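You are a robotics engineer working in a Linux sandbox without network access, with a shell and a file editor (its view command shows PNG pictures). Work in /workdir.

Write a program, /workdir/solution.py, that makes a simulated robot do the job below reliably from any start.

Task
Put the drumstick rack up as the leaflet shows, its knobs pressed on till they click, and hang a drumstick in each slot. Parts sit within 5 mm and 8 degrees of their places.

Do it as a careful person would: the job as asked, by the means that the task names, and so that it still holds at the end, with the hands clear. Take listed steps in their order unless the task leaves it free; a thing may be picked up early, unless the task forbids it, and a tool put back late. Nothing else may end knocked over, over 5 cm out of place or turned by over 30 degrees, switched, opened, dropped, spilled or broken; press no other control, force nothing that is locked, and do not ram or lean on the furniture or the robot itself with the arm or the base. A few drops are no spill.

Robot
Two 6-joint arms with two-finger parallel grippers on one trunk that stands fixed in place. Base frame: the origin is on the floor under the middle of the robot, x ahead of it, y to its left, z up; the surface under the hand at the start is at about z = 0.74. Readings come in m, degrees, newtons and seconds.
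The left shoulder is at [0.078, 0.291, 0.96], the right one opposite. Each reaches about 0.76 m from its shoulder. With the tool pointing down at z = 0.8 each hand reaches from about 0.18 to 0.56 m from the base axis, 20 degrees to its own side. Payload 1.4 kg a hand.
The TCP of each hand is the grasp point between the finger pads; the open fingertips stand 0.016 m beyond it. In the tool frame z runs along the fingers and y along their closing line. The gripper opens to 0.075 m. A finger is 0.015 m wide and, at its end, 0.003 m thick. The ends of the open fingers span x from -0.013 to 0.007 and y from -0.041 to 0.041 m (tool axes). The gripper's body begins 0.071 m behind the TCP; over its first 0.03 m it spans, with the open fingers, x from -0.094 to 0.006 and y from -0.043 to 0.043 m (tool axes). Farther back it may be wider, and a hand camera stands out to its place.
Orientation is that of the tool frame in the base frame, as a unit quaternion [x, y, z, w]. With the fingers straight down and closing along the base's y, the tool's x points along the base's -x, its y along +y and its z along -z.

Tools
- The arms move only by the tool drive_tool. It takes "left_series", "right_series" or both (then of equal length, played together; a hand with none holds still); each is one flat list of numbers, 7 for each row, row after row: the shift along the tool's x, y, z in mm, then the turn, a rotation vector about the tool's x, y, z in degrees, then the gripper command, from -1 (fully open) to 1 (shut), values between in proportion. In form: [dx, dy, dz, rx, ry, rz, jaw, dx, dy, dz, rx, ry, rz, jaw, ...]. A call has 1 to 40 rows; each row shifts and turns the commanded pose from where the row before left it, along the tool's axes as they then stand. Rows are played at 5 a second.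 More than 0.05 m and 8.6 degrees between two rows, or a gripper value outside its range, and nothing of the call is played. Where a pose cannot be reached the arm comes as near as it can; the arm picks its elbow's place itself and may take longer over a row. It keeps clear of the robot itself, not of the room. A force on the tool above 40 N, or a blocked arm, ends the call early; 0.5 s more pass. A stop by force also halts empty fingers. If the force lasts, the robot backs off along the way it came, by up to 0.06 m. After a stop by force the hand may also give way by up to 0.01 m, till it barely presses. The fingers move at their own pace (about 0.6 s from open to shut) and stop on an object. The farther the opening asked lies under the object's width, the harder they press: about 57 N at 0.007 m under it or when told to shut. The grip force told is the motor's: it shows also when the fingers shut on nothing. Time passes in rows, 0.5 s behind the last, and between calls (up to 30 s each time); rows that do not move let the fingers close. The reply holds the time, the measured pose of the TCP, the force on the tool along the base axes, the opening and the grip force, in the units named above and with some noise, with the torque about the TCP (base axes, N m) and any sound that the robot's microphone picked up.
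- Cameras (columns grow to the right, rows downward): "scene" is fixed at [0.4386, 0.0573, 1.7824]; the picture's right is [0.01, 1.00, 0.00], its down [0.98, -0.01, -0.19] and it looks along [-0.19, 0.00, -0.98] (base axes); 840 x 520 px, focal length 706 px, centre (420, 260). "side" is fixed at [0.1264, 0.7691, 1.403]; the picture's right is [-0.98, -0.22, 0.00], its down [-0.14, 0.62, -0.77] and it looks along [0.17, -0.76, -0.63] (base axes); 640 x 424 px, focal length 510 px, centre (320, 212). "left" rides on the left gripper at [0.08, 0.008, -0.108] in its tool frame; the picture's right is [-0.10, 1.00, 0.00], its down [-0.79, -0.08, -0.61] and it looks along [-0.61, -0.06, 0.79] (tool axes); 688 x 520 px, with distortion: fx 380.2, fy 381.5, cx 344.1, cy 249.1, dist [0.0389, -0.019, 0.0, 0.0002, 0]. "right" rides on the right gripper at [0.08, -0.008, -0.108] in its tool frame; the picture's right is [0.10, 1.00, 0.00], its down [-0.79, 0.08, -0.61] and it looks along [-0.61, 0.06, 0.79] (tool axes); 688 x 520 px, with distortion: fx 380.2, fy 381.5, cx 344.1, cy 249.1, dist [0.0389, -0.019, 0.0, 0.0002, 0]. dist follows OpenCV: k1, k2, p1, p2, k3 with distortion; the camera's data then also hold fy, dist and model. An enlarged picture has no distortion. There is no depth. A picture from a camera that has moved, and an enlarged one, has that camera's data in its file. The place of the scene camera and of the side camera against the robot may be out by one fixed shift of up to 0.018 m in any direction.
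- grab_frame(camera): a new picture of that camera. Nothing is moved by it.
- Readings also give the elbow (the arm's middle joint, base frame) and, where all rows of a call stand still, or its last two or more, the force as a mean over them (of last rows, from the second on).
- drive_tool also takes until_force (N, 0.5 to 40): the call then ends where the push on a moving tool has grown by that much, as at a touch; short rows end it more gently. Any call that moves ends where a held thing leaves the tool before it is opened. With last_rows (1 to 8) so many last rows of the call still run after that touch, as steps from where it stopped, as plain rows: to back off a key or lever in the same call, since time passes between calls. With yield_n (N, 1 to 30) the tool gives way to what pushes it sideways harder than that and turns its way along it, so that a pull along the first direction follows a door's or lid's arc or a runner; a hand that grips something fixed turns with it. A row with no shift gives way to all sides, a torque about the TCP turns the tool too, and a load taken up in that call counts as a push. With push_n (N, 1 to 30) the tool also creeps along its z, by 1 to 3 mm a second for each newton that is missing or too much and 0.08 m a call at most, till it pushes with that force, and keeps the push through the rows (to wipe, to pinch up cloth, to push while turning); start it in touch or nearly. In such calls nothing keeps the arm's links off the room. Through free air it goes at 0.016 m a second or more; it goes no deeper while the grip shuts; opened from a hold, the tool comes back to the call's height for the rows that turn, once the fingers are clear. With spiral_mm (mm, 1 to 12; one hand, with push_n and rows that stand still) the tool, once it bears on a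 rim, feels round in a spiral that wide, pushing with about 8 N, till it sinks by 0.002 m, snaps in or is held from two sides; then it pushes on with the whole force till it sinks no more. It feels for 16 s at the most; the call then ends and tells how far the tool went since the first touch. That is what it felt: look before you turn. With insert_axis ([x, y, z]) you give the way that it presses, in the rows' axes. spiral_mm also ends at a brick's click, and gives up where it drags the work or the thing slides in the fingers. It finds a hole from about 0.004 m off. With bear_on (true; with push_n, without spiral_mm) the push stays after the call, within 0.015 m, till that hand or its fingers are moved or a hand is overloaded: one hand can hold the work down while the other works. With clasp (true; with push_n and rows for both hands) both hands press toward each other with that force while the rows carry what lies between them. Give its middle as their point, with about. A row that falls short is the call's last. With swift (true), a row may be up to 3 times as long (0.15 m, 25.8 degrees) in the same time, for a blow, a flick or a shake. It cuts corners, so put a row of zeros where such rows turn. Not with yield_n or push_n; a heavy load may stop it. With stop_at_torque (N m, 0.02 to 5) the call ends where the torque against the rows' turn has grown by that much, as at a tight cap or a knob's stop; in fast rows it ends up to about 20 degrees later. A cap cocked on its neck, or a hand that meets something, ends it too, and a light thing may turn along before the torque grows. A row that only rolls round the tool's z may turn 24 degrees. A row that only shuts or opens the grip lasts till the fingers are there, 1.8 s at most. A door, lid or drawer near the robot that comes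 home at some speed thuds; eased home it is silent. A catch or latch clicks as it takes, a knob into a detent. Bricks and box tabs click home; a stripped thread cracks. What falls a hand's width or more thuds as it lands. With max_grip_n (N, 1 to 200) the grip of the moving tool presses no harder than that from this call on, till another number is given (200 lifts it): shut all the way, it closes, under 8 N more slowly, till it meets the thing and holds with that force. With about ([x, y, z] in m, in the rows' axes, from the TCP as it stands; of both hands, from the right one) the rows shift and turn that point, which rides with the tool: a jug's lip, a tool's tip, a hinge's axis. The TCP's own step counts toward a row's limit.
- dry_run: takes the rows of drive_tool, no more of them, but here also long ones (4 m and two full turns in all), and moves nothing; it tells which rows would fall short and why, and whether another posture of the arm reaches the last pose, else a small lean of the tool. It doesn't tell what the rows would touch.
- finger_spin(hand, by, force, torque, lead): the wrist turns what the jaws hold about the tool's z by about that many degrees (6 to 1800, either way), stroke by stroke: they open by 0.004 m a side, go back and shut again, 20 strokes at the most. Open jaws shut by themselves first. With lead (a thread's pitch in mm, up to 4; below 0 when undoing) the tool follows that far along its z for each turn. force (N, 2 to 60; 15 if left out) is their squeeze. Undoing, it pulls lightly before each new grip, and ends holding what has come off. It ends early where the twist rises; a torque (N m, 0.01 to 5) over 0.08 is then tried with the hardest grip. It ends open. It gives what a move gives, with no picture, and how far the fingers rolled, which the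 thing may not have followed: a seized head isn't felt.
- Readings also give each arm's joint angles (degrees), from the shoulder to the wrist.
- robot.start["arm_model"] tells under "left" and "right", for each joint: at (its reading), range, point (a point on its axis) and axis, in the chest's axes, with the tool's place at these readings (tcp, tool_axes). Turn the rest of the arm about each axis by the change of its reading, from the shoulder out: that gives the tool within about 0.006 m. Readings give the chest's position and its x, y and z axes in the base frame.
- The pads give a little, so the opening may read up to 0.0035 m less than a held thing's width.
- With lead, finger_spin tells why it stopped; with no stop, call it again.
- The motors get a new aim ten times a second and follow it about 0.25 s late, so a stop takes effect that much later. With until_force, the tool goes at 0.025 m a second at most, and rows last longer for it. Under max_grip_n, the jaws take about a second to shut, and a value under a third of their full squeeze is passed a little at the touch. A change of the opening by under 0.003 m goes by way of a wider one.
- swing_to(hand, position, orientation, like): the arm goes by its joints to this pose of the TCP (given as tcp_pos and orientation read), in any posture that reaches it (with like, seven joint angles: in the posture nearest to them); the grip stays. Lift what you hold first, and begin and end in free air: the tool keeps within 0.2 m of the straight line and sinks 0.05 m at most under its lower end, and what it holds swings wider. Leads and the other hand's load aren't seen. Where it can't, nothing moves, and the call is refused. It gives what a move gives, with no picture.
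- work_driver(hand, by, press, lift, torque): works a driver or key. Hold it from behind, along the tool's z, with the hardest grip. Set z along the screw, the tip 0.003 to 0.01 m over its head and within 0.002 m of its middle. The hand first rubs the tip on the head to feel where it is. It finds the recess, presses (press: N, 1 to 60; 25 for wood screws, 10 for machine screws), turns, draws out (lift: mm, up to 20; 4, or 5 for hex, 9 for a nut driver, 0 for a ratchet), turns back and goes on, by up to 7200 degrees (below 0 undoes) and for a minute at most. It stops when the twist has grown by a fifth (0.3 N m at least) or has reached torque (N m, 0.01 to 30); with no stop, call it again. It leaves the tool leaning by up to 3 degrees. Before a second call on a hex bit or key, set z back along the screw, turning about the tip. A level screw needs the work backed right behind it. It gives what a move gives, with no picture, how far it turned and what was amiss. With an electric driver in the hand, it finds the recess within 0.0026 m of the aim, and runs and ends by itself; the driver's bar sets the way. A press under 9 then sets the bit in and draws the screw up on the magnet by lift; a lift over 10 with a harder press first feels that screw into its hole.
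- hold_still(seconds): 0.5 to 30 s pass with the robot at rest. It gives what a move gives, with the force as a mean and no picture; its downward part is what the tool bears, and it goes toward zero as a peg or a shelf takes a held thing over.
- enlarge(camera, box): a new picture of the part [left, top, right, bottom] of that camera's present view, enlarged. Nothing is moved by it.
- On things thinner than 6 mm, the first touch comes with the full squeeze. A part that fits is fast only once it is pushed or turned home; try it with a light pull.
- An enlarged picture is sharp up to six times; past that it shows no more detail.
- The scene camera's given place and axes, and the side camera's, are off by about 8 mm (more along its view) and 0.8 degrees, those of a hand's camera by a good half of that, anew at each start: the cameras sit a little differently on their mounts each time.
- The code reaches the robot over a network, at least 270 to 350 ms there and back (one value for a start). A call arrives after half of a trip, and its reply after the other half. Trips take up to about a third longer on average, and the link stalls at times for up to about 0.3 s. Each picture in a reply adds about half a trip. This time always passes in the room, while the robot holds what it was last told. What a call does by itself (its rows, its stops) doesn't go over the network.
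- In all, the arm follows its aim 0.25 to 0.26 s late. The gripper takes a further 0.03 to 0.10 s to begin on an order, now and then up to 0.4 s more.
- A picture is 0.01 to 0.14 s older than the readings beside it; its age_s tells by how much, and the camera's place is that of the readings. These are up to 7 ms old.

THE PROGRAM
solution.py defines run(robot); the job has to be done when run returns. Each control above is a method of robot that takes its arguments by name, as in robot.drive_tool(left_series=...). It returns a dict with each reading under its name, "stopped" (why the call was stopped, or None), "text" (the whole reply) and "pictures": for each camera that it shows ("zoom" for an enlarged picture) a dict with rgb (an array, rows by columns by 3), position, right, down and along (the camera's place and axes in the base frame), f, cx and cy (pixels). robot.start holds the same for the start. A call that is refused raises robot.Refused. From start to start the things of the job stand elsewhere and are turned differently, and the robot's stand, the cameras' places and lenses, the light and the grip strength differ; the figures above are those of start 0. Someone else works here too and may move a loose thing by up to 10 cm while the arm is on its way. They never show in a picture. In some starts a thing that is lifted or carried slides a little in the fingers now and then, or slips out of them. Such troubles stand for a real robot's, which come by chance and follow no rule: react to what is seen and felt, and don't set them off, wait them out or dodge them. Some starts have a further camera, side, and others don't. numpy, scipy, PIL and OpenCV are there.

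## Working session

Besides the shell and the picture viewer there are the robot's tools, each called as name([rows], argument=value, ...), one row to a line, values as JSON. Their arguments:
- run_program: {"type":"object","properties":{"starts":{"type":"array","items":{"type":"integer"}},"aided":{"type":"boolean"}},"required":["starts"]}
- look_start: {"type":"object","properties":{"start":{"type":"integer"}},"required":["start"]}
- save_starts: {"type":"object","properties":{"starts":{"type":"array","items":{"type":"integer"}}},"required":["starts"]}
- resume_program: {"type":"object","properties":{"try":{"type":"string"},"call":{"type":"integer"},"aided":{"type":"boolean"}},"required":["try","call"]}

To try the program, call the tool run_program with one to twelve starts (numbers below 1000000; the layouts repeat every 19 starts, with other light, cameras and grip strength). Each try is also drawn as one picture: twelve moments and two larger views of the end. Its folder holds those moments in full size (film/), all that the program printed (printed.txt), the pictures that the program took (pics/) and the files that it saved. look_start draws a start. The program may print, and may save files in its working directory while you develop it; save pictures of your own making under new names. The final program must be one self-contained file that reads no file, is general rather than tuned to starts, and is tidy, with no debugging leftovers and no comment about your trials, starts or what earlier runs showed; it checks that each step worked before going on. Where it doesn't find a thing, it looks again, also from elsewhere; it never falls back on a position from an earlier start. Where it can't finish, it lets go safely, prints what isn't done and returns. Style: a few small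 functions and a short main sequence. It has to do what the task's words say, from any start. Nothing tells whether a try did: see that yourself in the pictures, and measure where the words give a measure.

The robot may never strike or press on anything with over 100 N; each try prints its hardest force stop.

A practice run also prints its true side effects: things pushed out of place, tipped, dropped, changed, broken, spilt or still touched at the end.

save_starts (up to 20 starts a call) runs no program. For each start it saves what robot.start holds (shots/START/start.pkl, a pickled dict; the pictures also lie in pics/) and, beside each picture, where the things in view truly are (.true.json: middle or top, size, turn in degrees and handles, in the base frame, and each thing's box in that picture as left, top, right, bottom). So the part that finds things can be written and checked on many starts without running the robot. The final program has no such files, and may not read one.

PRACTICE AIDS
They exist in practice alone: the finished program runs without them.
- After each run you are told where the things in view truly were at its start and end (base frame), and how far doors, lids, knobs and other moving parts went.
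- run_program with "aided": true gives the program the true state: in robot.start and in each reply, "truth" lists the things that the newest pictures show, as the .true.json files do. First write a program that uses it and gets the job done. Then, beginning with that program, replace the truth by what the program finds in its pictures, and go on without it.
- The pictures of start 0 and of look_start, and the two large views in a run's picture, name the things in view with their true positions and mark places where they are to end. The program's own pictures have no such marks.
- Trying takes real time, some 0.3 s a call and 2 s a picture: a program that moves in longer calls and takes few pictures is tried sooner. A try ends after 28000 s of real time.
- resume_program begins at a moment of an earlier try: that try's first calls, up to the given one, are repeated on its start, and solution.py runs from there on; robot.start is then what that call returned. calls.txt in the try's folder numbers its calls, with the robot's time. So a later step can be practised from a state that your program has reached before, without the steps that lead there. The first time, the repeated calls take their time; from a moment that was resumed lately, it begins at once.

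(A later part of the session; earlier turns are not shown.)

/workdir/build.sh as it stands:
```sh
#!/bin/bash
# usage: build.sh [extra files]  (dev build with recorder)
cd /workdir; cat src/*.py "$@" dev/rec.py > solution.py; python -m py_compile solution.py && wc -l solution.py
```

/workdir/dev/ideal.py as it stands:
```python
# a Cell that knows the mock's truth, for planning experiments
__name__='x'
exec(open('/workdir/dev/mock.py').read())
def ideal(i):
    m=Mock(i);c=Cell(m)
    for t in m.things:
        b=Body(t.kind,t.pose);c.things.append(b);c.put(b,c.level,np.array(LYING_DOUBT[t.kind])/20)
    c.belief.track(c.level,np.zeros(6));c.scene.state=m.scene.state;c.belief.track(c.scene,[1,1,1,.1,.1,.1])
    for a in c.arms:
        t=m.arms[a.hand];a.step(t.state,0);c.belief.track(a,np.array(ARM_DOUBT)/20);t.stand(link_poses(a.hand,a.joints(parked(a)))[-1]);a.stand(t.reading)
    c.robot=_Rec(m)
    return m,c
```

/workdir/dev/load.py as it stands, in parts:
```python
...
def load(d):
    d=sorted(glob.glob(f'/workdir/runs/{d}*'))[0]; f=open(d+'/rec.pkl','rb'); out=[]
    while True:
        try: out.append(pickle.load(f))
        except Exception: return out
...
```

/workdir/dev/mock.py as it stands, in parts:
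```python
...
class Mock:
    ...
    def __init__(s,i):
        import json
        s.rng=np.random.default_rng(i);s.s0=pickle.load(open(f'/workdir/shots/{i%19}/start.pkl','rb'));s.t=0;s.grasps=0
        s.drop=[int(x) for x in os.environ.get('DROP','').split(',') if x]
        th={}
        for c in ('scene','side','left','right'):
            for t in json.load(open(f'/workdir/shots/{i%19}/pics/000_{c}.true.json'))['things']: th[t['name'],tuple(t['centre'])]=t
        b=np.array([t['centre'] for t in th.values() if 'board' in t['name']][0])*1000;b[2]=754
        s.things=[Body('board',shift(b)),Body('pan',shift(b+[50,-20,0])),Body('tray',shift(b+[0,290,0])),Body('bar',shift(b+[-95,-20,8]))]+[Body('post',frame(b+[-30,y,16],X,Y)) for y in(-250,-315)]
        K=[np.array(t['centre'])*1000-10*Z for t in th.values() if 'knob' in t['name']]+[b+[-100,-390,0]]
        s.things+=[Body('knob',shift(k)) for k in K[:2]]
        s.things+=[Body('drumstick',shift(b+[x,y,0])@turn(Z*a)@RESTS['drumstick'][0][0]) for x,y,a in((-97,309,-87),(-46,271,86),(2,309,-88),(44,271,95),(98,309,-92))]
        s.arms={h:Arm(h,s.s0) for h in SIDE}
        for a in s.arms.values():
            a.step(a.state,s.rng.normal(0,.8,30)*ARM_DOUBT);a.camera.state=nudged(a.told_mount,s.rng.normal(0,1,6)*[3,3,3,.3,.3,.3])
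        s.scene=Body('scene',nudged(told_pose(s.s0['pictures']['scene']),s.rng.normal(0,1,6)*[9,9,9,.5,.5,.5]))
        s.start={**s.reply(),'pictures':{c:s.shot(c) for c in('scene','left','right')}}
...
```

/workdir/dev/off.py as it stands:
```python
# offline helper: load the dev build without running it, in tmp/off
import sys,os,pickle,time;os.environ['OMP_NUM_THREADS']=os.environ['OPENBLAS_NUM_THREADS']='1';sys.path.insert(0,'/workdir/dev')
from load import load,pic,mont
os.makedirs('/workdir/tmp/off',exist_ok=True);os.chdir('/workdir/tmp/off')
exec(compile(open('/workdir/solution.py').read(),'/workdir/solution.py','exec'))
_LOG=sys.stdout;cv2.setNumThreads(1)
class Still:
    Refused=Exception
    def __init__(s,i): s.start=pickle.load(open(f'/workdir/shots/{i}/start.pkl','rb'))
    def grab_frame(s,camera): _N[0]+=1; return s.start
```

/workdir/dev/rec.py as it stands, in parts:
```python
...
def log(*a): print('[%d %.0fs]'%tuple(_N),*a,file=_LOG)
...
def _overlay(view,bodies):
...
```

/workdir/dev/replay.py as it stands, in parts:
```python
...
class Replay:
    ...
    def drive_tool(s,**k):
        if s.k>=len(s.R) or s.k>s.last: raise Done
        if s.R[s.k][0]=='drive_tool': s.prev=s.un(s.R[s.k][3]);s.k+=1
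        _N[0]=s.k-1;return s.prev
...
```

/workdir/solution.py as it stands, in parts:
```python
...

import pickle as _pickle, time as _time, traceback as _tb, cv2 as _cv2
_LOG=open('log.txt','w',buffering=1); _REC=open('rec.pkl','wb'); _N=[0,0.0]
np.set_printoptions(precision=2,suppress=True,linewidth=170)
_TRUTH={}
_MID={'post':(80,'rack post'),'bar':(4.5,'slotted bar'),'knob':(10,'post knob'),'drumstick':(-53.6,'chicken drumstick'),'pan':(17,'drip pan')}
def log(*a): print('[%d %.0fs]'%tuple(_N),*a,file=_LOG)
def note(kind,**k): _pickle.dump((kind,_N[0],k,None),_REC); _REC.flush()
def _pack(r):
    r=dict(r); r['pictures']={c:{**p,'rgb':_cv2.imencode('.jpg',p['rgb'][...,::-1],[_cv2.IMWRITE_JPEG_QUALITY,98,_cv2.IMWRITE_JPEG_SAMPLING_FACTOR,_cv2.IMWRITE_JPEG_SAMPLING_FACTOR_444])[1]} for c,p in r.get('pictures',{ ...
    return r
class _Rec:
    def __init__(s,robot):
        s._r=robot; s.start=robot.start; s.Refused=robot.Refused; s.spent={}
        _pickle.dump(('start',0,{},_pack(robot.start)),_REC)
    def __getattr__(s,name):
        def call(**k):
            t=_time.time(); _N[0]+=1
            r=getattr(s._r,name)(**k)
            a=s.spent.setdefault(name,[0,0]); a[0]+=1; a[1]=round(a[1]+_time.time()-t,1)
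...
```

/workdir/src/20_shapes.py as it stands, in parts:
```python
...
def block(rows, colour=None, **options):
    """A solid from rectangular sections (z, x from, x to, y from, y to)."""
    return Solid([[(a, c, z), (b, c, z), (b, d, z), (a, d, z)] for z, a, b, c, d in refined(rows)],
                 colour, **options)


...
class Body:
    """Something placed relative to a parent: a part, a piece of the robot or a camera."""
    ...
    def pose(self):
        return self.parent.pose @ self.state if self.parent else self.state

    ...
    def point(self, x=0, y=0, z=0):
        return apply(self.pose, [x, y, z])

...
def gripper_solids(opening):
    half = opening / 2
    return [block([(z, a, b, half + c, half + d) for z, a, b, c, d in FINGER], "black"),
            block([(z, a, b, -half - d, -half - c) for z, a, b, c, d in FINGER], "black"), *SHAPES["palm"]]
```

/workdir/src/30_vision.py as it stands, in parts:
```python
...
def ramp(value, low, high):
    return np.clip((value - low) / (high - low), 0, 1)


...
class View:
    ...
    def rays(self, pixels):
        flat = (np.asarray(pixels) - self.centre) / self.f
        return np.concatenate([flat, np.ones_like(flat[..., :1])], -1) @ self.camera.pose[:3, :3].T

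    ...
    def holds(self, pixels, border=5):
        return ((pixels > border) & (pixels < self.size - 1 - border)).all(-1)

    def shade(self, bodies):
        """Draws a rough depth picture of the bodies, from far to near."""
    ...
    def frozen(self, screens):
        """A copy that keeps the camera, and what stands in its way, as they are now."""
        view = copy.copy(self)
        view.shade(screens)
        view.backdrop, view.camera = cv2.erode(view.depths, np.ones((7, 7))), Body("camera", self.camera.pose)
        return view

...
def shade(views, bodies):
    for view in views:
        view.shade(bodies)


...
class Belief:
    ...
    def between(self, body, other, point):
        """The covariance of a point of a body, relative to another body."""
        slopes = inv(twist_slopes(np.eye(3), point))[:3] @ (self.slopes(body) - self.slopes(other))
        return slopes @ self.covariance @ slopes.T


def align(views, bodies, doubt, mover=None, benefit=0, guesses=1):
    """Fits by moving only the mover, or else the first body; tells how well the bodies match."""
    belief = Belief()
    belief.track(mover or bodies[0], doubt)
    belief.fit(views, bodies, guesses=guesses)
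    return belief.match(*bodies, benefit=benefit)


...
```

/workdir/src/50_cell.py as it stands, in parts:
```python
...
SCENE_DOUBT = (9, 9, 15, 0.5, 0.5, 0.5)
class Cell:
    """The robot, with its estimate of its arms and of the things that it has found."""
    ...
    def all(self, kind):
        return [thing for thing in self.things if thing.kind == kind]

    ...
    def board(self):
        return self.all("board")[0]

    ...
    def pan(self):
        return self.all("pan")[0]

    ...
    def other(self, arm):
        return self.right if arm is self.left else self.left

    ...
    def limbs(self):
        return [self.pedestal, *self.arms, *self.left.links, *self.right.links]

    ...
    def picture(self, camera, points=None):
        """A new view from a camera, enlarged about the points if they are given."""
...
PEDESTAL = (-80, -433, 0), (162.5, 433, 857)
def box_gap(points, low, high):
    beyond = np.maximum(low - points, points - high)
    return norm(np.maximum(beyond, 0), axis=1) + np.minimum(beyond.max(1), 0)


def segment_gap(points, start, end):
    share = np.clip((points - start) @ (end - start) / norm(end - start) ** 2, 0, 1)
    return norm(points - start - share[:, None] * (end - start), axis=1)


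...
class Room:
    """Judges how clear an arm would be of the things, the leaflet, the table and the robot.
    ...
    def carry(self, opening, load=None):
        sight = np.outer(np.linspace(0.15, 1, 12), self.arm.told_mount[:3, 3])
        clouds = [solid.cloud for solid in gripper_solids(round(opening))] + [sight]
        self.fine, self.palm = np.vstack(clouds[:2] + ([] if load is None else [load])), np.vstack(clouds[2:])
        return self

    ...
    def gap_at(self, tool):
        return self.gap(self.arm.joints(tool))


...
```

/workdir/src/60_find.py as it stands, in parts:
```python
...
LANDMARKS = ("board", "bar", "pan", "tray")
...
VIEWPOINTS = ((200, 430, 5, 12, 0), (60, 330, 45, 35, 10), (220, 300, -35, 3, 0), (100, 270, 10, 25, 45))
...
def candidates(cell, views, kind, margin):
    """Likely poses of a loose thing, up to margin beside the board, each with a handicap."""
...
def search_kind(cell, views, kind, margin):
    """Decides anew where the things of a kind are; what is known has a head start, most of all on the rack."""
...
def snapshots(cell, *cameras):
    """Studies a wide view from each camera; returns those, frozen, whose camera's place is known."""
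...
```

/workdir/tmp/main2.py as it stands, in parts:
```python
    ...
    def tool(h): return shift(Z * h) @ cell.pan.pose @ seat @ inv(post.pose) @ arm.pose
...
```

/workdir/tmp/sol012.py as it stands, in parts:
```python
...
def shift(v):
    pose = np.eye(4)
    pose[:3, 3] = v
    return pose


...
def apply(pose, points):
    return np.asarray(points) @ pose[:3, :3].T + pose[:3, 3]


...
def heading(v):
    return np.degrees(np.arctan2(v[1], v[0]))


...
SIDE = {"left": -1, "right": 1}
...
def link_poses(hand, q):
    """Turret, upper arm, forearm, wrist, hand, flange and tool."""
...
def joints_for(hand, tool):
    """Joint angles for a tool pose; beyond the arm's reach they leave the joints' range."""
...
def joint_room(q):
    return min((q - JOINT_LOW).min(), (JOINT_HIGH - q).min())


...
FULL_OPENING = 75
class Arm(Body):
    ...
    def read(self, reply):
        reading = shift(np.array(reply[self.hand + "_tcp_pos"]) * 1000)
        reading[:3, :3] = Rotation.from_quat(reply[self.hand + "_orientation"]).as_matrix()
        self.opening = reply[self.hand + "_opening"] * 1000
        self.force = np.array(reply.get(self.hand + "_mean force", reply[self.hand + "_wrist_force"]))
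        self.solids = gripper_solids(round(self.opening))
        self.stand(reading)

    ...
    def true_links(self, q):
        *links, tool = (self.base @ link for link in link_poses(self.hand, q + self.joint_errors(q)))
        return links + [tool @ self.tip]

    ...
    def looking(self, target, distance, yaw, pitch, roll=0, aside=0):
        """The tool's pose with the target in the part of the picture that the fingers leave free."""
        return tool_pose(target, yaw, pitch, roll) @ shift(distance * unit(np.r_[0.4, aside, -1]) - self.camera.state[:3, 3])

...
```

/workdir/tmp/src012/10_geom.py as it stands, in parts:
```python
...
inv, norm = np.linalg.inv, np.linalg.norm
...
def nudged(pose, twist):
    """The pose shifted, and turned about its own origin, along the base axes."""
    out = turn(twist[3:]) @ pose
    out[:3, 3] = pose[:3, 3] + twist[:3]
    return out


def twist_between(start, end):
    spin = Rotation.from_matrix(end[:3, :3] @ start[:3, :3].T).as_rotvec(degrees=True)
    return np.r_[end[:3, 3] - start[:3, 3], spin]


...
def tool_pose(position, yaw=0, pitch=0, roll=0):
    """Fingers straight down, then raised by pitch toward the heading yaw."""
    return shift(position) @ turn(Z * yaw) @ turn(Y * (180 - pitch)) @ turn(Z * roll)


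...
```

```bash
cd /workdir; cat > tmp/e1.py <<'E'
import sys;sys.path.insert(0,'dev');from sub import sub
sub('30','''    if colour in ("black", "slate"):
        return ramp(total / (1.6 if colour == "slate" else 1), 330, 240) * ramp(np.abs(r - b), 45, 25)
''','''    if colour == "black":
        return ramp(total, 360, 270) * ramp(np.abs(r - b), 45, 25)
''','if colour in ("black", "slate", "bore"):','if colour in ("black", "bore"):',
("    def rays(self","    def holds("),"")
sub('20',('    "pedestal": [','    "upper arm"'),'''    "pedestal": [block([(795, -80, 162, y, y + 144), (857, -80, 162, y, y + 144)]) for y in range(-432, 432, 144)],
''')
sub('50','SCENE_DOUBT = (9, 9, 15, 0.5, 0.5, 0.5)\n\n\n','','[0, 0, 8, 0, 0, 0]','(25, 25, 8, 0, 0, 1.5)','self.scene, SCENE_DOUBT','self.scene, (9, 9, 15, 0.5, 0.5, 0.5)',
'large + [self.pedestal], least','large, least',
'PEDESTAL = (-80, -433, 0), (162.5, 433, 857)','PEDESTAL = (-80, -433, 795), (162.5, 433, 857)',
("    def carry(self","    def gap_at("),'''    def carry(self, opening, load=None):
        sight = np.outer(np.linspace(0.15, 1, 12), self.arm.told_mount[:3, 3])
        clouds = [solid.cloud for solid in gripper_solids(round(opening))]
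        groups = np.zeros((0, 3)) if load is None else load, np.vstack(clouds[:2]), np.vstack(clouds[2:]), sight
        self.cloud, self.counts = np.vstack(groups), [len(group) for group in (*groups, *self.link_clouds)]
        return self

    def points(self, links):
        return np.vstack([*map(apply, (links[-1], links[2], links[3]), (self.cloud, *self.link_clouds))])

    def gap(self, q):
        if q is None:
            return -np.inf
        links = self.arm.true_links(q)
        points, shoulder, elbow = self.points(links), links[0][:3, 3], links[2][:3, 3]
        hand, (x, _, z) = points[:len(self.cloud)], (local := apply(self.to_board, points)).T
        gaps = np.min([self.things.query(points, distance_upper_bound=40)[0],
                       box_gap(local, (-150, -440, -99), (150, 440, 0)), z + 14,
                       0.866 * (150 - x) + 0.5 * (z + 8), 300 - x, 670 - z, 740 - np.abs(points[:, 1])], axis=0)
        to_pedestal = box_gap(self.points(link_poses(self.arm.hand, q)), *PEDESTAL)
        return min((gaps - np.repeat(ROOM_MARGINS, self.counts)).min(),
                   (to_pedestal - np.repeat(PEDESTAL_MARGINS, self.counts)).min(),
                   self.other.query(points[::2], distance_upper_bound=70)[0].min() - 25,
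                   segment_gap(hand, shoulder, elbow).min() - 60,
                   segment_gap(hand, shoulder, shoulder - 130 * Z).min() - 65, hand[:, 0].min() - 40)

''','SAFE_GAP = 15\n','''SAFE_GAP = 15
# For the load, the fingers, the palm, the camera's line of sight, the forearm and the wrist.
ROOM_MARGINS = (0, 0, 4, 4, 4, 4)
PEDESTAL_MARGINS = (10, 18, 22, 0, 22, 22)
''')
sub('60','cell.level.pose @ rest, yaws','shift(Z * cell.level.point()) @ rest, yaws',
'2 * (spots[0][1] - score) * (kind == "board")','(spots[0][1] - score) * (kind in LANDMARKS)',
("    view = cell.picture(cell.scene)\n","    views = snapshots(cell, *cell.wide)"),'''    views = [cell.picture(cell.scene).frozen(cell.limbs)]
    cell.things += [Body("board", pose) for pose, _ in candidates(cell, views, "board", 0)][:1]
    for kind in ("bar", "pan"):
        search_kind(cell, views, kind, 50)
    cell.things = cell.all("bar") + cell.all("pan")
''',
'''    return [view.frozen(cell.limbs) for view in views
            if np.trace(cell.belief.between(view.camera, cell.pan, cell.pan.point())) < 200]''',
'''    return [view.frozen(cell.limbs) for view in views
            if any(np.trace(cell.belief.between(view.camera, thing, thing.point())) < 200 for thing in cell.things)]''')
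E
python tmp/e1.py; ./build.sh; cat > tmp/ped.py <<'E'
exec(open('/workdir/dev/off.py').read());import json
_LOG=open('ped%s.txt'%sys.argv[1],'w');Cell.study=_study
for i in map(int,sys.argv[1:]):
    r=Still(i);cell=c=Cell(r);v=c.picture(c.scene);log('start',i)
    T=[t for t in json.load(open(f'/workdir/shots/{i}/pics/000_scene.true.json'))['things'] if t['name']=='drip pan'];b=np.array(T[0]['centre'])*1000-[50,-20,17]
    views = [cell.picture(cell.scene).frozen(cell.limbs)]
    cell.things += [Body("board", pose) for pose, _ in candidates(cell, views, "board", 0)][:1]
    for kind in ("bar", "pan"):
        search_kind(cell, views, kind, 50)
    O={'board':0,'pan':[50,-20,0],'bar':[-95,-20,7.5],'tray':[0,290,0]}
    print(i,*['%s %s %.1f %.2f'%(t.kind,(t.point()-b-O[t.kind]).round().astype(int),heading(t.pose[:3,0]),align(views,[t],np.zeros(6))) for t in c.things],sep=' | ');v.shade(c.limbs[1:]);cv2.imwrite('p%02d.jpg'%i,_overlay(v,[c.pedestal]+c.things)[...,::-1])
E
(python tmp/ped.py $(seq 0 18) > tmp/o1.txt 2>&1 & python tmp/ped.py 19 20 21 25 27 31 33 34 35 36 37 50 52 53 54 55 56 69 71 73 > tmp/o2.txt 2>&1; wait); cat tmp/o1.txt tmp/o2.txt; cat tmp/plan.py
```

```text
1690 solution.py
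0 | board [ 8 -6  0] 0.0 0.18 | pan [5 1 0] -0.1 0.85
1 | board [10 -2  0] 0.0 0.44 | bar [ 9 -6 -3] 0.5 0.92 | pan [ 7 -3  0] 0.8 0.88
2 | board [-22 -10   0] 0.0 0.28 | bar [-18  27  -4] 180.0 0.71
3 | board [  2 -30   0] 0.0 0.32 | bar [  -3 -122    0] 0.2 0.85 | pan [ -4 -15   0] 1.2 0.88
4 | board [  2 -24   0] 0.0 0.18 | bar [ 3 37 -6] -0.2 0.77 | pan [ -1 -23   0] -0.4 0.72
5 | board [26  0  0] 0.0 0.49 | bar [22  1 -3] -0.4 0.90 | pan [21  1  0] -0.4 0.85
6 | board [-8 -8  0] -3.0 0.26 | bar [-21 -10  -2] -0.5 0.91 | pan [-22 -13   0] -1.0 0.88
7 | board [ 2 -4  0] 0.0 0.56 | bar [ 3 -1 -6] -0.0 0.93 | pan [2 2 0] -0.0 0.91
8 | board [ 28 -26   0] 0.0 0.19 | bar [  7 -22  -2] -1.0 0.88 | pan [  7 -24   0] -0.3 0.87
9 | board [  2 -12   0] 0.0 0.42 | bar [  2 -18  -4] -0.6 0.87 | pan [ -1 -22   0] -0.7 0.70
10 | board [2 0 0] 0.0 0.63 | bar [ 2  0 -6] -0.1 0.94 | pan [-1 -3  0] -0.1 0.90
11 | board [-16  14   0] 0.0 0.13 | bar [-13  13  -7] 0.5 0.91 | pan [-18  20   0] 0.2 0.90
12 | board [-4 -2  0] 0.0 0.60 | bar [-7 52 -1] -0.1 0.89 | pan [ -8 -63   0] 0.2 0.64
13 | board [ 20 -16   0] 0.0 0.18 | bar [ 14 -12  -3] 0.5 0.94 | pan [ 14 -10   0] 0.6 0.92
14 | board [  2 -12   0] 0.0 0.39 | bar [ 1 40 -4] -0.2 0.81 | pan [  0 -15   0] -0.1 0.86
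15 | board [  2 -14   0] 0.0 0.67 | bar [  2 -12  -4] -0.1 0.93 | pan [ 1 -9  0] 0.1 0.90
16 | board [-52   8   0] 0.0 0.01 | bar [-18 -44  -9] -0.8 0.82 | pan [-13 -43   0] -0.6 0.78
17 | board [8 0 0] 0.0 0.26 | bar [ 10 -50  -8] 0.4 0.84 | pan [7 0 0] 0.3 0.85
18 | board [-10   0   0] 0.0 0.35 | bar [-11 -54  -5] -0.2 0.91 | pan [-11   1   0] -0.2 0.86
19 | board [ 20 -24   0] 0.0 0.43 | bar [ 21 -18  -3] -1.2 0.88 | pan [ 19 -22   0] -1.2 0.87
20 | board [22 -2  0] 0.0 0.21 | bar [14 -8 -2] 0.8 0.92 | pan [13 -5  0] 1.0 0.89
21 | board [14  8  0] 0.0 0.41 | bar [14  8 -4] 0.1 0.88 | pan [11 13  0] 0.3 0.87
25 | board [16 -8  0] 0.0 0.20 | bar [13 -8 -8] 0.2 0.91
27 | board [22  4  0] 0.0 0.08 | bar [17  2 -5] 0.2 0.93 | pan [14  7  0] 0.0 0.88
31 | board [  2 -14   0] 0.0 0.40 | bar [  1 -10  -5] 0.3 0.88 | pan [ -1 -13   0] 0.2 0.83
33 | board [20  6  0] 0.0 0.44 | bar [ 15 -48  -2] 1.0 0.87 | pan [15  9  0] 1.1 0.90
34 | board [-10  10   0] 0.0 0.82 | bar [-10  10  -4] 0.4 0.89 | pan [-13   9   0] 0.1 0.84
35 | board [14 -4  0] 0.0 0.50 | bar [15 -4 -6] -0.2 0.93 | pan [13 -1  0] -0.0 0.84
36 | board [ 2 12  0] 0.0 0.79 | pan [ 1 10  0] -0.2 0.87
37 | board [-10   0   0] 0.0 0.56 | bar [-7  1 -4] 0.0 0.90 | pan [-10  -3   0] -0.4 0.84
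50 | board [ 2 10  0] 0.0 0.01 | bar [ 5  9 -9] -0.2 0.72 | pan [-1 18  0] 0.9 0.67
52 | board [-10  12   0] 0.0 0.15 | bar [-7 13 -6] -0.4 0.88 | pan [-11   9   0] -0.2 0.82
53 | board [ -4 -26   0] 0.0 0.06 | pan [-9 -8  0] 0.3 0.91
54 | board [-10  14   0] 0.0 0.67 | bar [-9 13 -3] 0.1 0.89 | pan [-11  33   0] 0.1 0.71
55 | board [-22 -12   0] 0.0 0.66 | bar [-23  -3   2] 0.0 0.90 | pan [-21  -2   0] 0.4 0.88
56 | board [8 6 0] 0.0 0.72 | bar [10  5 -3] 0.0 0.73
69 | board [-4 -8  0] 0.0 0.94 | bar [-4 43 -1] -0.1 0.88 | pan [-5 -8  0] 0.0 0.87
71 | board [-4  0  0] 0.0 0.73 | bar [-4 -3 -2] -0.1 0.90 | pan [-4 -1  0] -0.1 0.89
73 | board [ 2 20  0] 0.0 0.52 | bar [ 1 15 -4] 0.2 0.88 | pan [ 0 25  0] -0.5 0.79
exec(open('/workdir/dev/ideal.py').read())
_LOG=open('/dev/null','w')
for i in map(int,sys.argv[1:]):
    m,c=ideal(i);out=[];c.fixtures=[Body(t.kind+" holder",t.pose) for t in c.all("post")+c.all("bar")]
    for s in SEATS:
        t0=time.time()
        e,arm,t,g=choose_grasp(c,c.loose(s.kind),s.ways(c))
        out.append('%s%d:%s'%(s.kind[0],s.y,'%s %.0f w%d y%d p%d h%d'%(arm.hand[0].upper(),e,g[1],*g[3:5],g[6]) if arm else 'NONE')+' %.0fs'%(time.time()-t0))
        c.put(t or c.loose(s.kind)[0],c.pan,np.zeros(6),s.pose(c))
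    print(i,' | '.join(out))
```

```bash
cd /workdir; sed -i 's|shots/{i%19}|shots/{i}|g' dev/mock.py; cat dev/ideal.py; cat > tmp/vp.py <<'E'
exec(open('/workdir/dev/ideal.py').read())
for i in (0,1,2,12):
    m,cell=ideal(i)
    for aside, distance, yaw, pitch, roll in VIEWPOINTS:
        o=[]
        for arm in cell.arms:
            s=SIDE[arm.hand];tool = arm.looking(cell.board.point(20, -s * aside), distance, s * yaw, pitch, s * roll)
            q=joints_for(arm.hand,tool);o.append('%s gap %.0f room %.0f %s %s'%(arm.hand,Room(cell, arm).carry(FULL_OPENING).gap_at(tool),joint_room(q),q.round().astype(int),tool[:3,3].round()))
        print(i,*o)
E
python tmp/vp.py; python tmp/plan.py 1 6 8 2 0
```

```text
# a Cell that knows the mock's truth, for planning experiments
__name__='x'
exec(open('/workdir/dev/mock.py').read())
def ideal(i):
    m=Mock(i);c=Cell(m)
    for t in m.things:
        b=Body(t.kind,t.pose);c.things.append(b);c.put(b,c.level,np.array(LYING_DOUBT[t.kind])/20)
    c.belief.track(c.level,np.zeros(6));c.scene.state=m.scene.state;c.belief.track(c.scene,[1,1,1,.1,.1,.1])
    for a in c.arms:
        t=m.arms[a.hand];a.step(t.state,0);c.belief.track(a,np.array(ARM_DOUBT)/20);t.stand(link_poses(a.hand,a.joints(parked(a)))[-1]);a.stand(t.reading)
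    c.robot=_Rec(m)
    return m,c
0 left gap 48 room 11 [ 16 -17 109  77  92  10] [ 248.  246. 1022.] right gap 68 room 11 [ 33  -8 101  77  96  28] [ 255. -168. 1026.]
0 left gap 30 room 27 [ 18 -25 148  25  75 -13] [274. 196. 891.] right gap 47 room 34 [ 37 -15 141  19  85   3] [ 280. -116.  897.]
0 left gap 125 room 26 [  9  13 102  62  92  44] [358. 229. 922.] right gap 118 room 23 [20 18 95 65 92 55] [ 362. -156.  925.]
0 left gap 71 room 40 [ 31  -4 135  26  99  64] [316. 131. 878.] right gap 64 room 43 [ 42   6 123  29 103  75] [319. -58. 882.]
1 left gap 23 room 7 [  1 -27 114  81  89  -4] [ 208.  298. 1023.] right gap 33 room 11 [ 51  -9 103  77  99  45] [ 203. -117. 1018.]
1 left gap -16 room 22 [  4 -39 153  39  68 -26] [232. 244. 896.] right gap 35 room 33 [ 55 -13 142  17  96  18] [229. -63. 890.]
1 left gap 94 room 28 [ -2   3 114  60  92  33] [314. 288. 923.] right gap 112 room 26 [ 32  14 103  62  93  67] [ 311. -103.  918.]
1 left gap 57 room 28 [ 22 -21 147  29  95  56] [272. 189. 880.] right gap 47 room 30 [ 56   9 121  32 108  88] [270.  -4. 875.]
2 left gap 47 room 10 [-12 -16 107  78  86 -17] [ 253.  344. 1026.] right gap 75 room 9 [52  7 86 79 99 46] [ 245.  -58. 1026.]
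2 left gap 42 room 31 [-13 -23 144  39  61 -43] [276. 294. 898.] right gap 41 room 47 [ 55   1 128  16  96  18] [266. -12. 895.]
2 left gap 104 room 25 [ -9  14 100  63  91  26] [363. 332. 926.] right gap 143 room 17 [36 31 77 71 93 71] [361. -42. 927.]
2 left gap 73 room 35 [  7 -12 140  27  89  42] [320. 234. 884.] right gap 67 room 31 [ 55  24  99  39 107  87] [317.  56. 884.]
12 left gap 48 room 11 [  1 -17 109  77  89  -3] [ 254.  296. 1022.] right gap 83 room 12 [43 -2 97 76 97 37] [ 252. -116. 1018.]
12 left gap 33 room 28 [  3 -25 147  31  67 -26] [278. 243. 894.] right gap 43 room 39 [ 46  -6 136  15  91  11] [278. -63. 890.]
12 left gap 120 room 26 [ -1  13 102  62  92  34] [363. 283. 922.] right gap 131 room 23 [28 23 90 65 93 63] [ 361. -102.  919.]
12 left gap 87 room 36 [ 19  -9 139  25  94  53] [321. 185. 879.] right gap 72 room 37 [ 49  15 114  32 105  81] [320.  -3. 876.]
1 p150:R 13 w12 y0 p0 h0 3s | p-150:R 12 w12 y0 p-14 h0 2s | b0:L 6 w35 y0 p0 h0 2s | k0:L 5 w22 y270 p37 h0 5s | k0:NONE 3s | d-106:L 6 w24 y0 p0 h25 6s | d-53:L 7 w24 y0 p0 h15 4s | d0:L 7 w24 y0 p0 h15 4s | d53:L 6 w24 y0 p0 h15 2s | d106:L 4 w24 y0 p-30 h15 1s
6 p150:R 13 w12 y0 p0 h0 2s | p-150:R 12 w12 y0 p-14 h0 2s | b0:L 8 w35 y0 p0 h0 2s | k0:R 4 w22 y270 p46 h0 10s | k0:R 10 w22 y90 p0 h0 2s | d-106:L 6 w24 y0 p0 h25 6s | d-53:L 8 w24 y0 p0 h15 4s | d0:L 8 w24 y0 p0 h15 4s | d53:L 6 w24 y0 p0 h15 2s | d106:L 4 w24 y0 p12 h15 1s
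8 p150:R 13 w12 y0 p0 h0 5s | p-150:R 9 w12 y0 p-14 h0 3s | b0:NONE 2s | k0:L 9 w22 y270 p6 h0 8s | k0:R 8 w22 y0 p-14 h0 2s | d-106:L 6 w24 y0 p0 h25 5s | d-53:L 8 w24 y0 p0 h15 4s | d0:L 8 w24 y0 p0 h15 4s | d53:L 6 w24 y0 p0 h15 2s | d106:NONE 0s
2 p150:R 13 w12 y0 p0 h0 2s | p-150:R 11 w12 y0 p-11 h0 3s | b0:L 11 w48 y90 p-17 h0 1s | k0:L 9 w22 y15 p-8 h0 6s | k0:R 8 w22 y45 p-11 h0 3s | d-106:L 6 w24 y180 p0 h25 5s | d-53:L 7 w24 y0 p0 h15 4s | d0:L 7 w24 y0 p0 h15 3s | d53:L 6 w24 y0 p0 h15 2s | d106:L 7 w24 y180 p0 h15 1s
0 p150:R 13 w12 y0 p0 h0 2s | p-150:R 12 w12 y0 p-8 h0 2s | b0:L 10 w48 y-90 p20 h0 1s | k0:L 8 w22 y270 p12 h0 7s | k0:R 11 w22 y60 p0 h0 2s | d-106:L 5 w24 y0 p0 h35 7s | d-53:L 6 w24 y0 p0 h25 5s | d0:L 6 w24 y0 p0 h25 4s | d53:L 6 w24 y0 p0 h15 5s | d106:L 7 w24 y0 p0 h15 1s
```

```bash
cd /workdir; cat > tmp/mkprobe.py <<'E'
exec(open('/workdir/dev/ideal.py').read())
m,c=ideal(1);rng=np.random.default_rng(0);P=[]
while len(P)<420:
    a=c.arms[rng.integers(2)];room=Room(c,a).carry(36)
    y=-SIDE[a.hand]*rng.uniform(-110,420);z=rng.choice([766,772,780,815,900],p=[.3,.3,.2,.15,.05]);yaw=rng.choice([rng.uniform(0,360),90*rng.integers(4)]);pitch=rng.uniform(-40,46)
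    for x in range(400,100,-1):
        T=tool_pose([x,y,z],yaw,pitch);q=joints_for(a.hand,T)
        if joint_room(q)>1 and box_gap(room.points(link_poses(a.hand,q)),*PEDESTAL).min()<38: break
    if x>101 and x<390 and joint_room(joints_for(a.hand,shift(-X*40)@T))>1 and joint_room(q)>1: P.append((a.hand,x,round(y),int(z),round(yaw),round(pitch)))
src=open('/workdir/src/10_geom.py').read()+'\nP='+repr(P)+'''
import pickle
def run(robot):
    out=[]
    def read(r,h):
        T=shift(np.array(r[h+"_tcp_pos"])*1000);T[:3,:3]=Rotation.from_quat(r[h+"_orientation"]).as_matrix();return T
    r=robot.start
    for h in SIDE:
        T=read(r,h);G=tool_pose([280,-430*SIDE[h],1030],35*SIDE[h],18);tw=twist_between(T,G);S=[nudged(T,tw*k/16) for k in range(17)]
        r=robot.drive_tool(**{h+"_series":[float(v) for a,b in zip(S,S[1:]+S[-1:]) for v in (*twist_between(np.eye(4),inv(a)@b),1-2*36/75)]})
    for h,x,y,z,yaw,pitch in P:
        T=tool_pose([x,y,z],yaw,pitch);q0=joints_for(h,read(r,h));q1=joints_for(h,shift([25,0,25])@T)
        S=[read(r,h)]+[link_poses(h,q)[-1] for q in np.linspace(q0,q1,5)[1:]]+[shift(-X*1.5*k)@T for k in range(34)]
        try: d=robot.dry_run(**{h+"_series":[float(v) for a,b in zip(S,S[1:]) for v in (*twist_between(np.eye(4),inv(a)@b),1-2*36/75)]})["text"]
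        except robot.Refused as e: d="REF "+str(e)
        out.append(((h,x,y,z,yaw,pitch),d))
    pickle.dump(out,open("probe.pkl","wb"))
'''
open('/workdir/solution.py','w').write(src)
E
python tmp/mkprobe.py; wc solution.py
```

```text
  149  3247 20016 solution.py
```

run_program(starts=[1], aided=true)

```text
start 1: the program ran to its end; ended at 152 s after 422 calls; force stops 0; side effects: none; picture: runs/014_start1/film.png
truly, at the start (base frame, m): rack post middle [0.37, -0.16, 0.77], turned -90.0 degrees; rack post middle [0.37, -0.225, 0.77], turned -90.0 degrees; slotted bar middle [0.225, 0.07, 0.766], turned -90.0 degrees; chicken drumstick middle [0.223, 0.399, 0.775], turned 3.0 degrees; chicken drumstick middle [0.274, 0.361, 0.775], turned 176.0 degrees; chicken drumstick middle [0.322, 0.399, 0.775], turned 2.0 degrees; chicken drumstick middle [0.364, 0.361, 0.775], turned -175.0 degrees; chicken drumstick middle [0.418, 0.399, 0.775], turned -2.0 degrees; post knob middle [0.245, -0.303, 0.764], turned -76.0 degrees; post knob middle [0.18, -0.207, 0.764], turned -122.0 degrees; long yellow board middle [0.32, 0.09, 0.755], turned -90.0 degrees; drip pan middle [0.37, 0.07, 0.771], turned -90.0 degrees; steel chicken tray middle [0.32, 0.38, 0.761], turned -90.0 degrees; drumstick rack leaflet middle [0.57, 0.09, 0.873], turned -90.0 degrees
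truly, at the end (base frame, m): rack post middle [0.37, -0.16, 0.77], turned -90.0 degrees; rack post middle [0.37, -0.225, 0.77], turned -90.0 degrees; slotted bar middle [0.225, 0.07, 0.766], turned -90.0 degrees; chicken drumstick middle [0.223, 0.399, 0.775], turned 3.0 degrees; chicken drumstick middle [0.274, 0.361, 0.775], turned 176.0 degrees; chicken drumstick middle [0.322, 0.399, 0.775], turned 2.0 degrees; chicken drumstick middle [0.364, 0.361, 0.775], turned -175.0 degrees; chicken drumstick middle [0.418, 0.399, 0.775], turned -2.0 degrees; post knob middle [0.245, -0.303, 0.764], turned -76.0 degrees; post knob middle [0.18, -0.207, 0.764], turned -122.0 degrees; steel chicken tray middle [0.32, 0.38, 0.761], turned -90.0 degrees; long yellow board middle [0.32, 0.09, 0.755], turned -90.0 degrees
```

```bash
cd /workdir; ./build.sh; ls runs | tail -3; python - <<'E'
import pickle
P=pickle.load(open('runs/014_start1/probe.pkl','rb'))
for p,t in P[:8]: print(p,t[:700],'\n')
E
```

```text
1690 solution.py
012_start2
012_start6
014_start1
('right', 365, -33, 766, 6, 38) right hand would fall short: row 37, 38 (row 37: the arm would meet the robot's body; short by 0.004 m and 0.0 degrees; no clear posture reaches the last pose from here; it does with the tool turned by [-9.0, 10.0, -6.0] degrees about the base axes) 

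('right', 360, -344, 766, 0, 34) right hand would fall short: row 37, 38 (row 37: the arm would meet the robot's body; short by 0.004 m and 0.0 degrees; no clear posture reaches the last pose from here; it does with the tool turned by [-9.0, 11.0, -6.0] degrees about the base axes) 

('right', 287, -253, 780, 248, -28) right hand would fall short: row 36, 37, 38 (row 36: the arm would meet the robot's body; short by 0.003 m and 0.0 degrees; no clear posture reaches the last pose from here; it does with the tool turned by [5.0, 12.0, 7.0] degrees about the base axes) 

('right', 245, -80, 772, 180, -11) right hand would fall short: row 4, 5, 6, 7, 8, 9, 10, 11, 12, 13, 14, 15, 16, 17, 18, 19, 20, 21, 22, 23, 24, 25, 26, 27, 28, 29, 30, 31, 32, 33, 34, 35, 36, 37, 38 (row 4: joint 6 at its end (1 is at the shoulder); short by 0.027 m and 9.0 degrees; no clear posture reaches the last pose from here) 

('left', 258, 307, 766, 316, -11) every row is in reach 

('right', 270, -129, 780, 0, -5) every row is in reach 

('left', 283, -5, 766, 209, 18) left hand would fall short: row 30, 31, 32, 33, 34, 35, 36, 37, 38 (row 30: the arm would meet the robot's body; short by 0.004 m and 0.0 degrees; no clear posture reaches the last pose from here; it does with the tool turned by [-7.0, 13.0, 0.0] degrees about the base axes) 

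('right', 364, -389, 772, 0, 40) right hand would fall short: row 36, 37, 38 (row 36: the arm would meet the robot's body; short by 0.003 m and 0.0 degrees; no clear posture reaches the last pose from here; it does with the tool turned by [-8.0, 11.0, -7.0] degrees about the base axes) 
```

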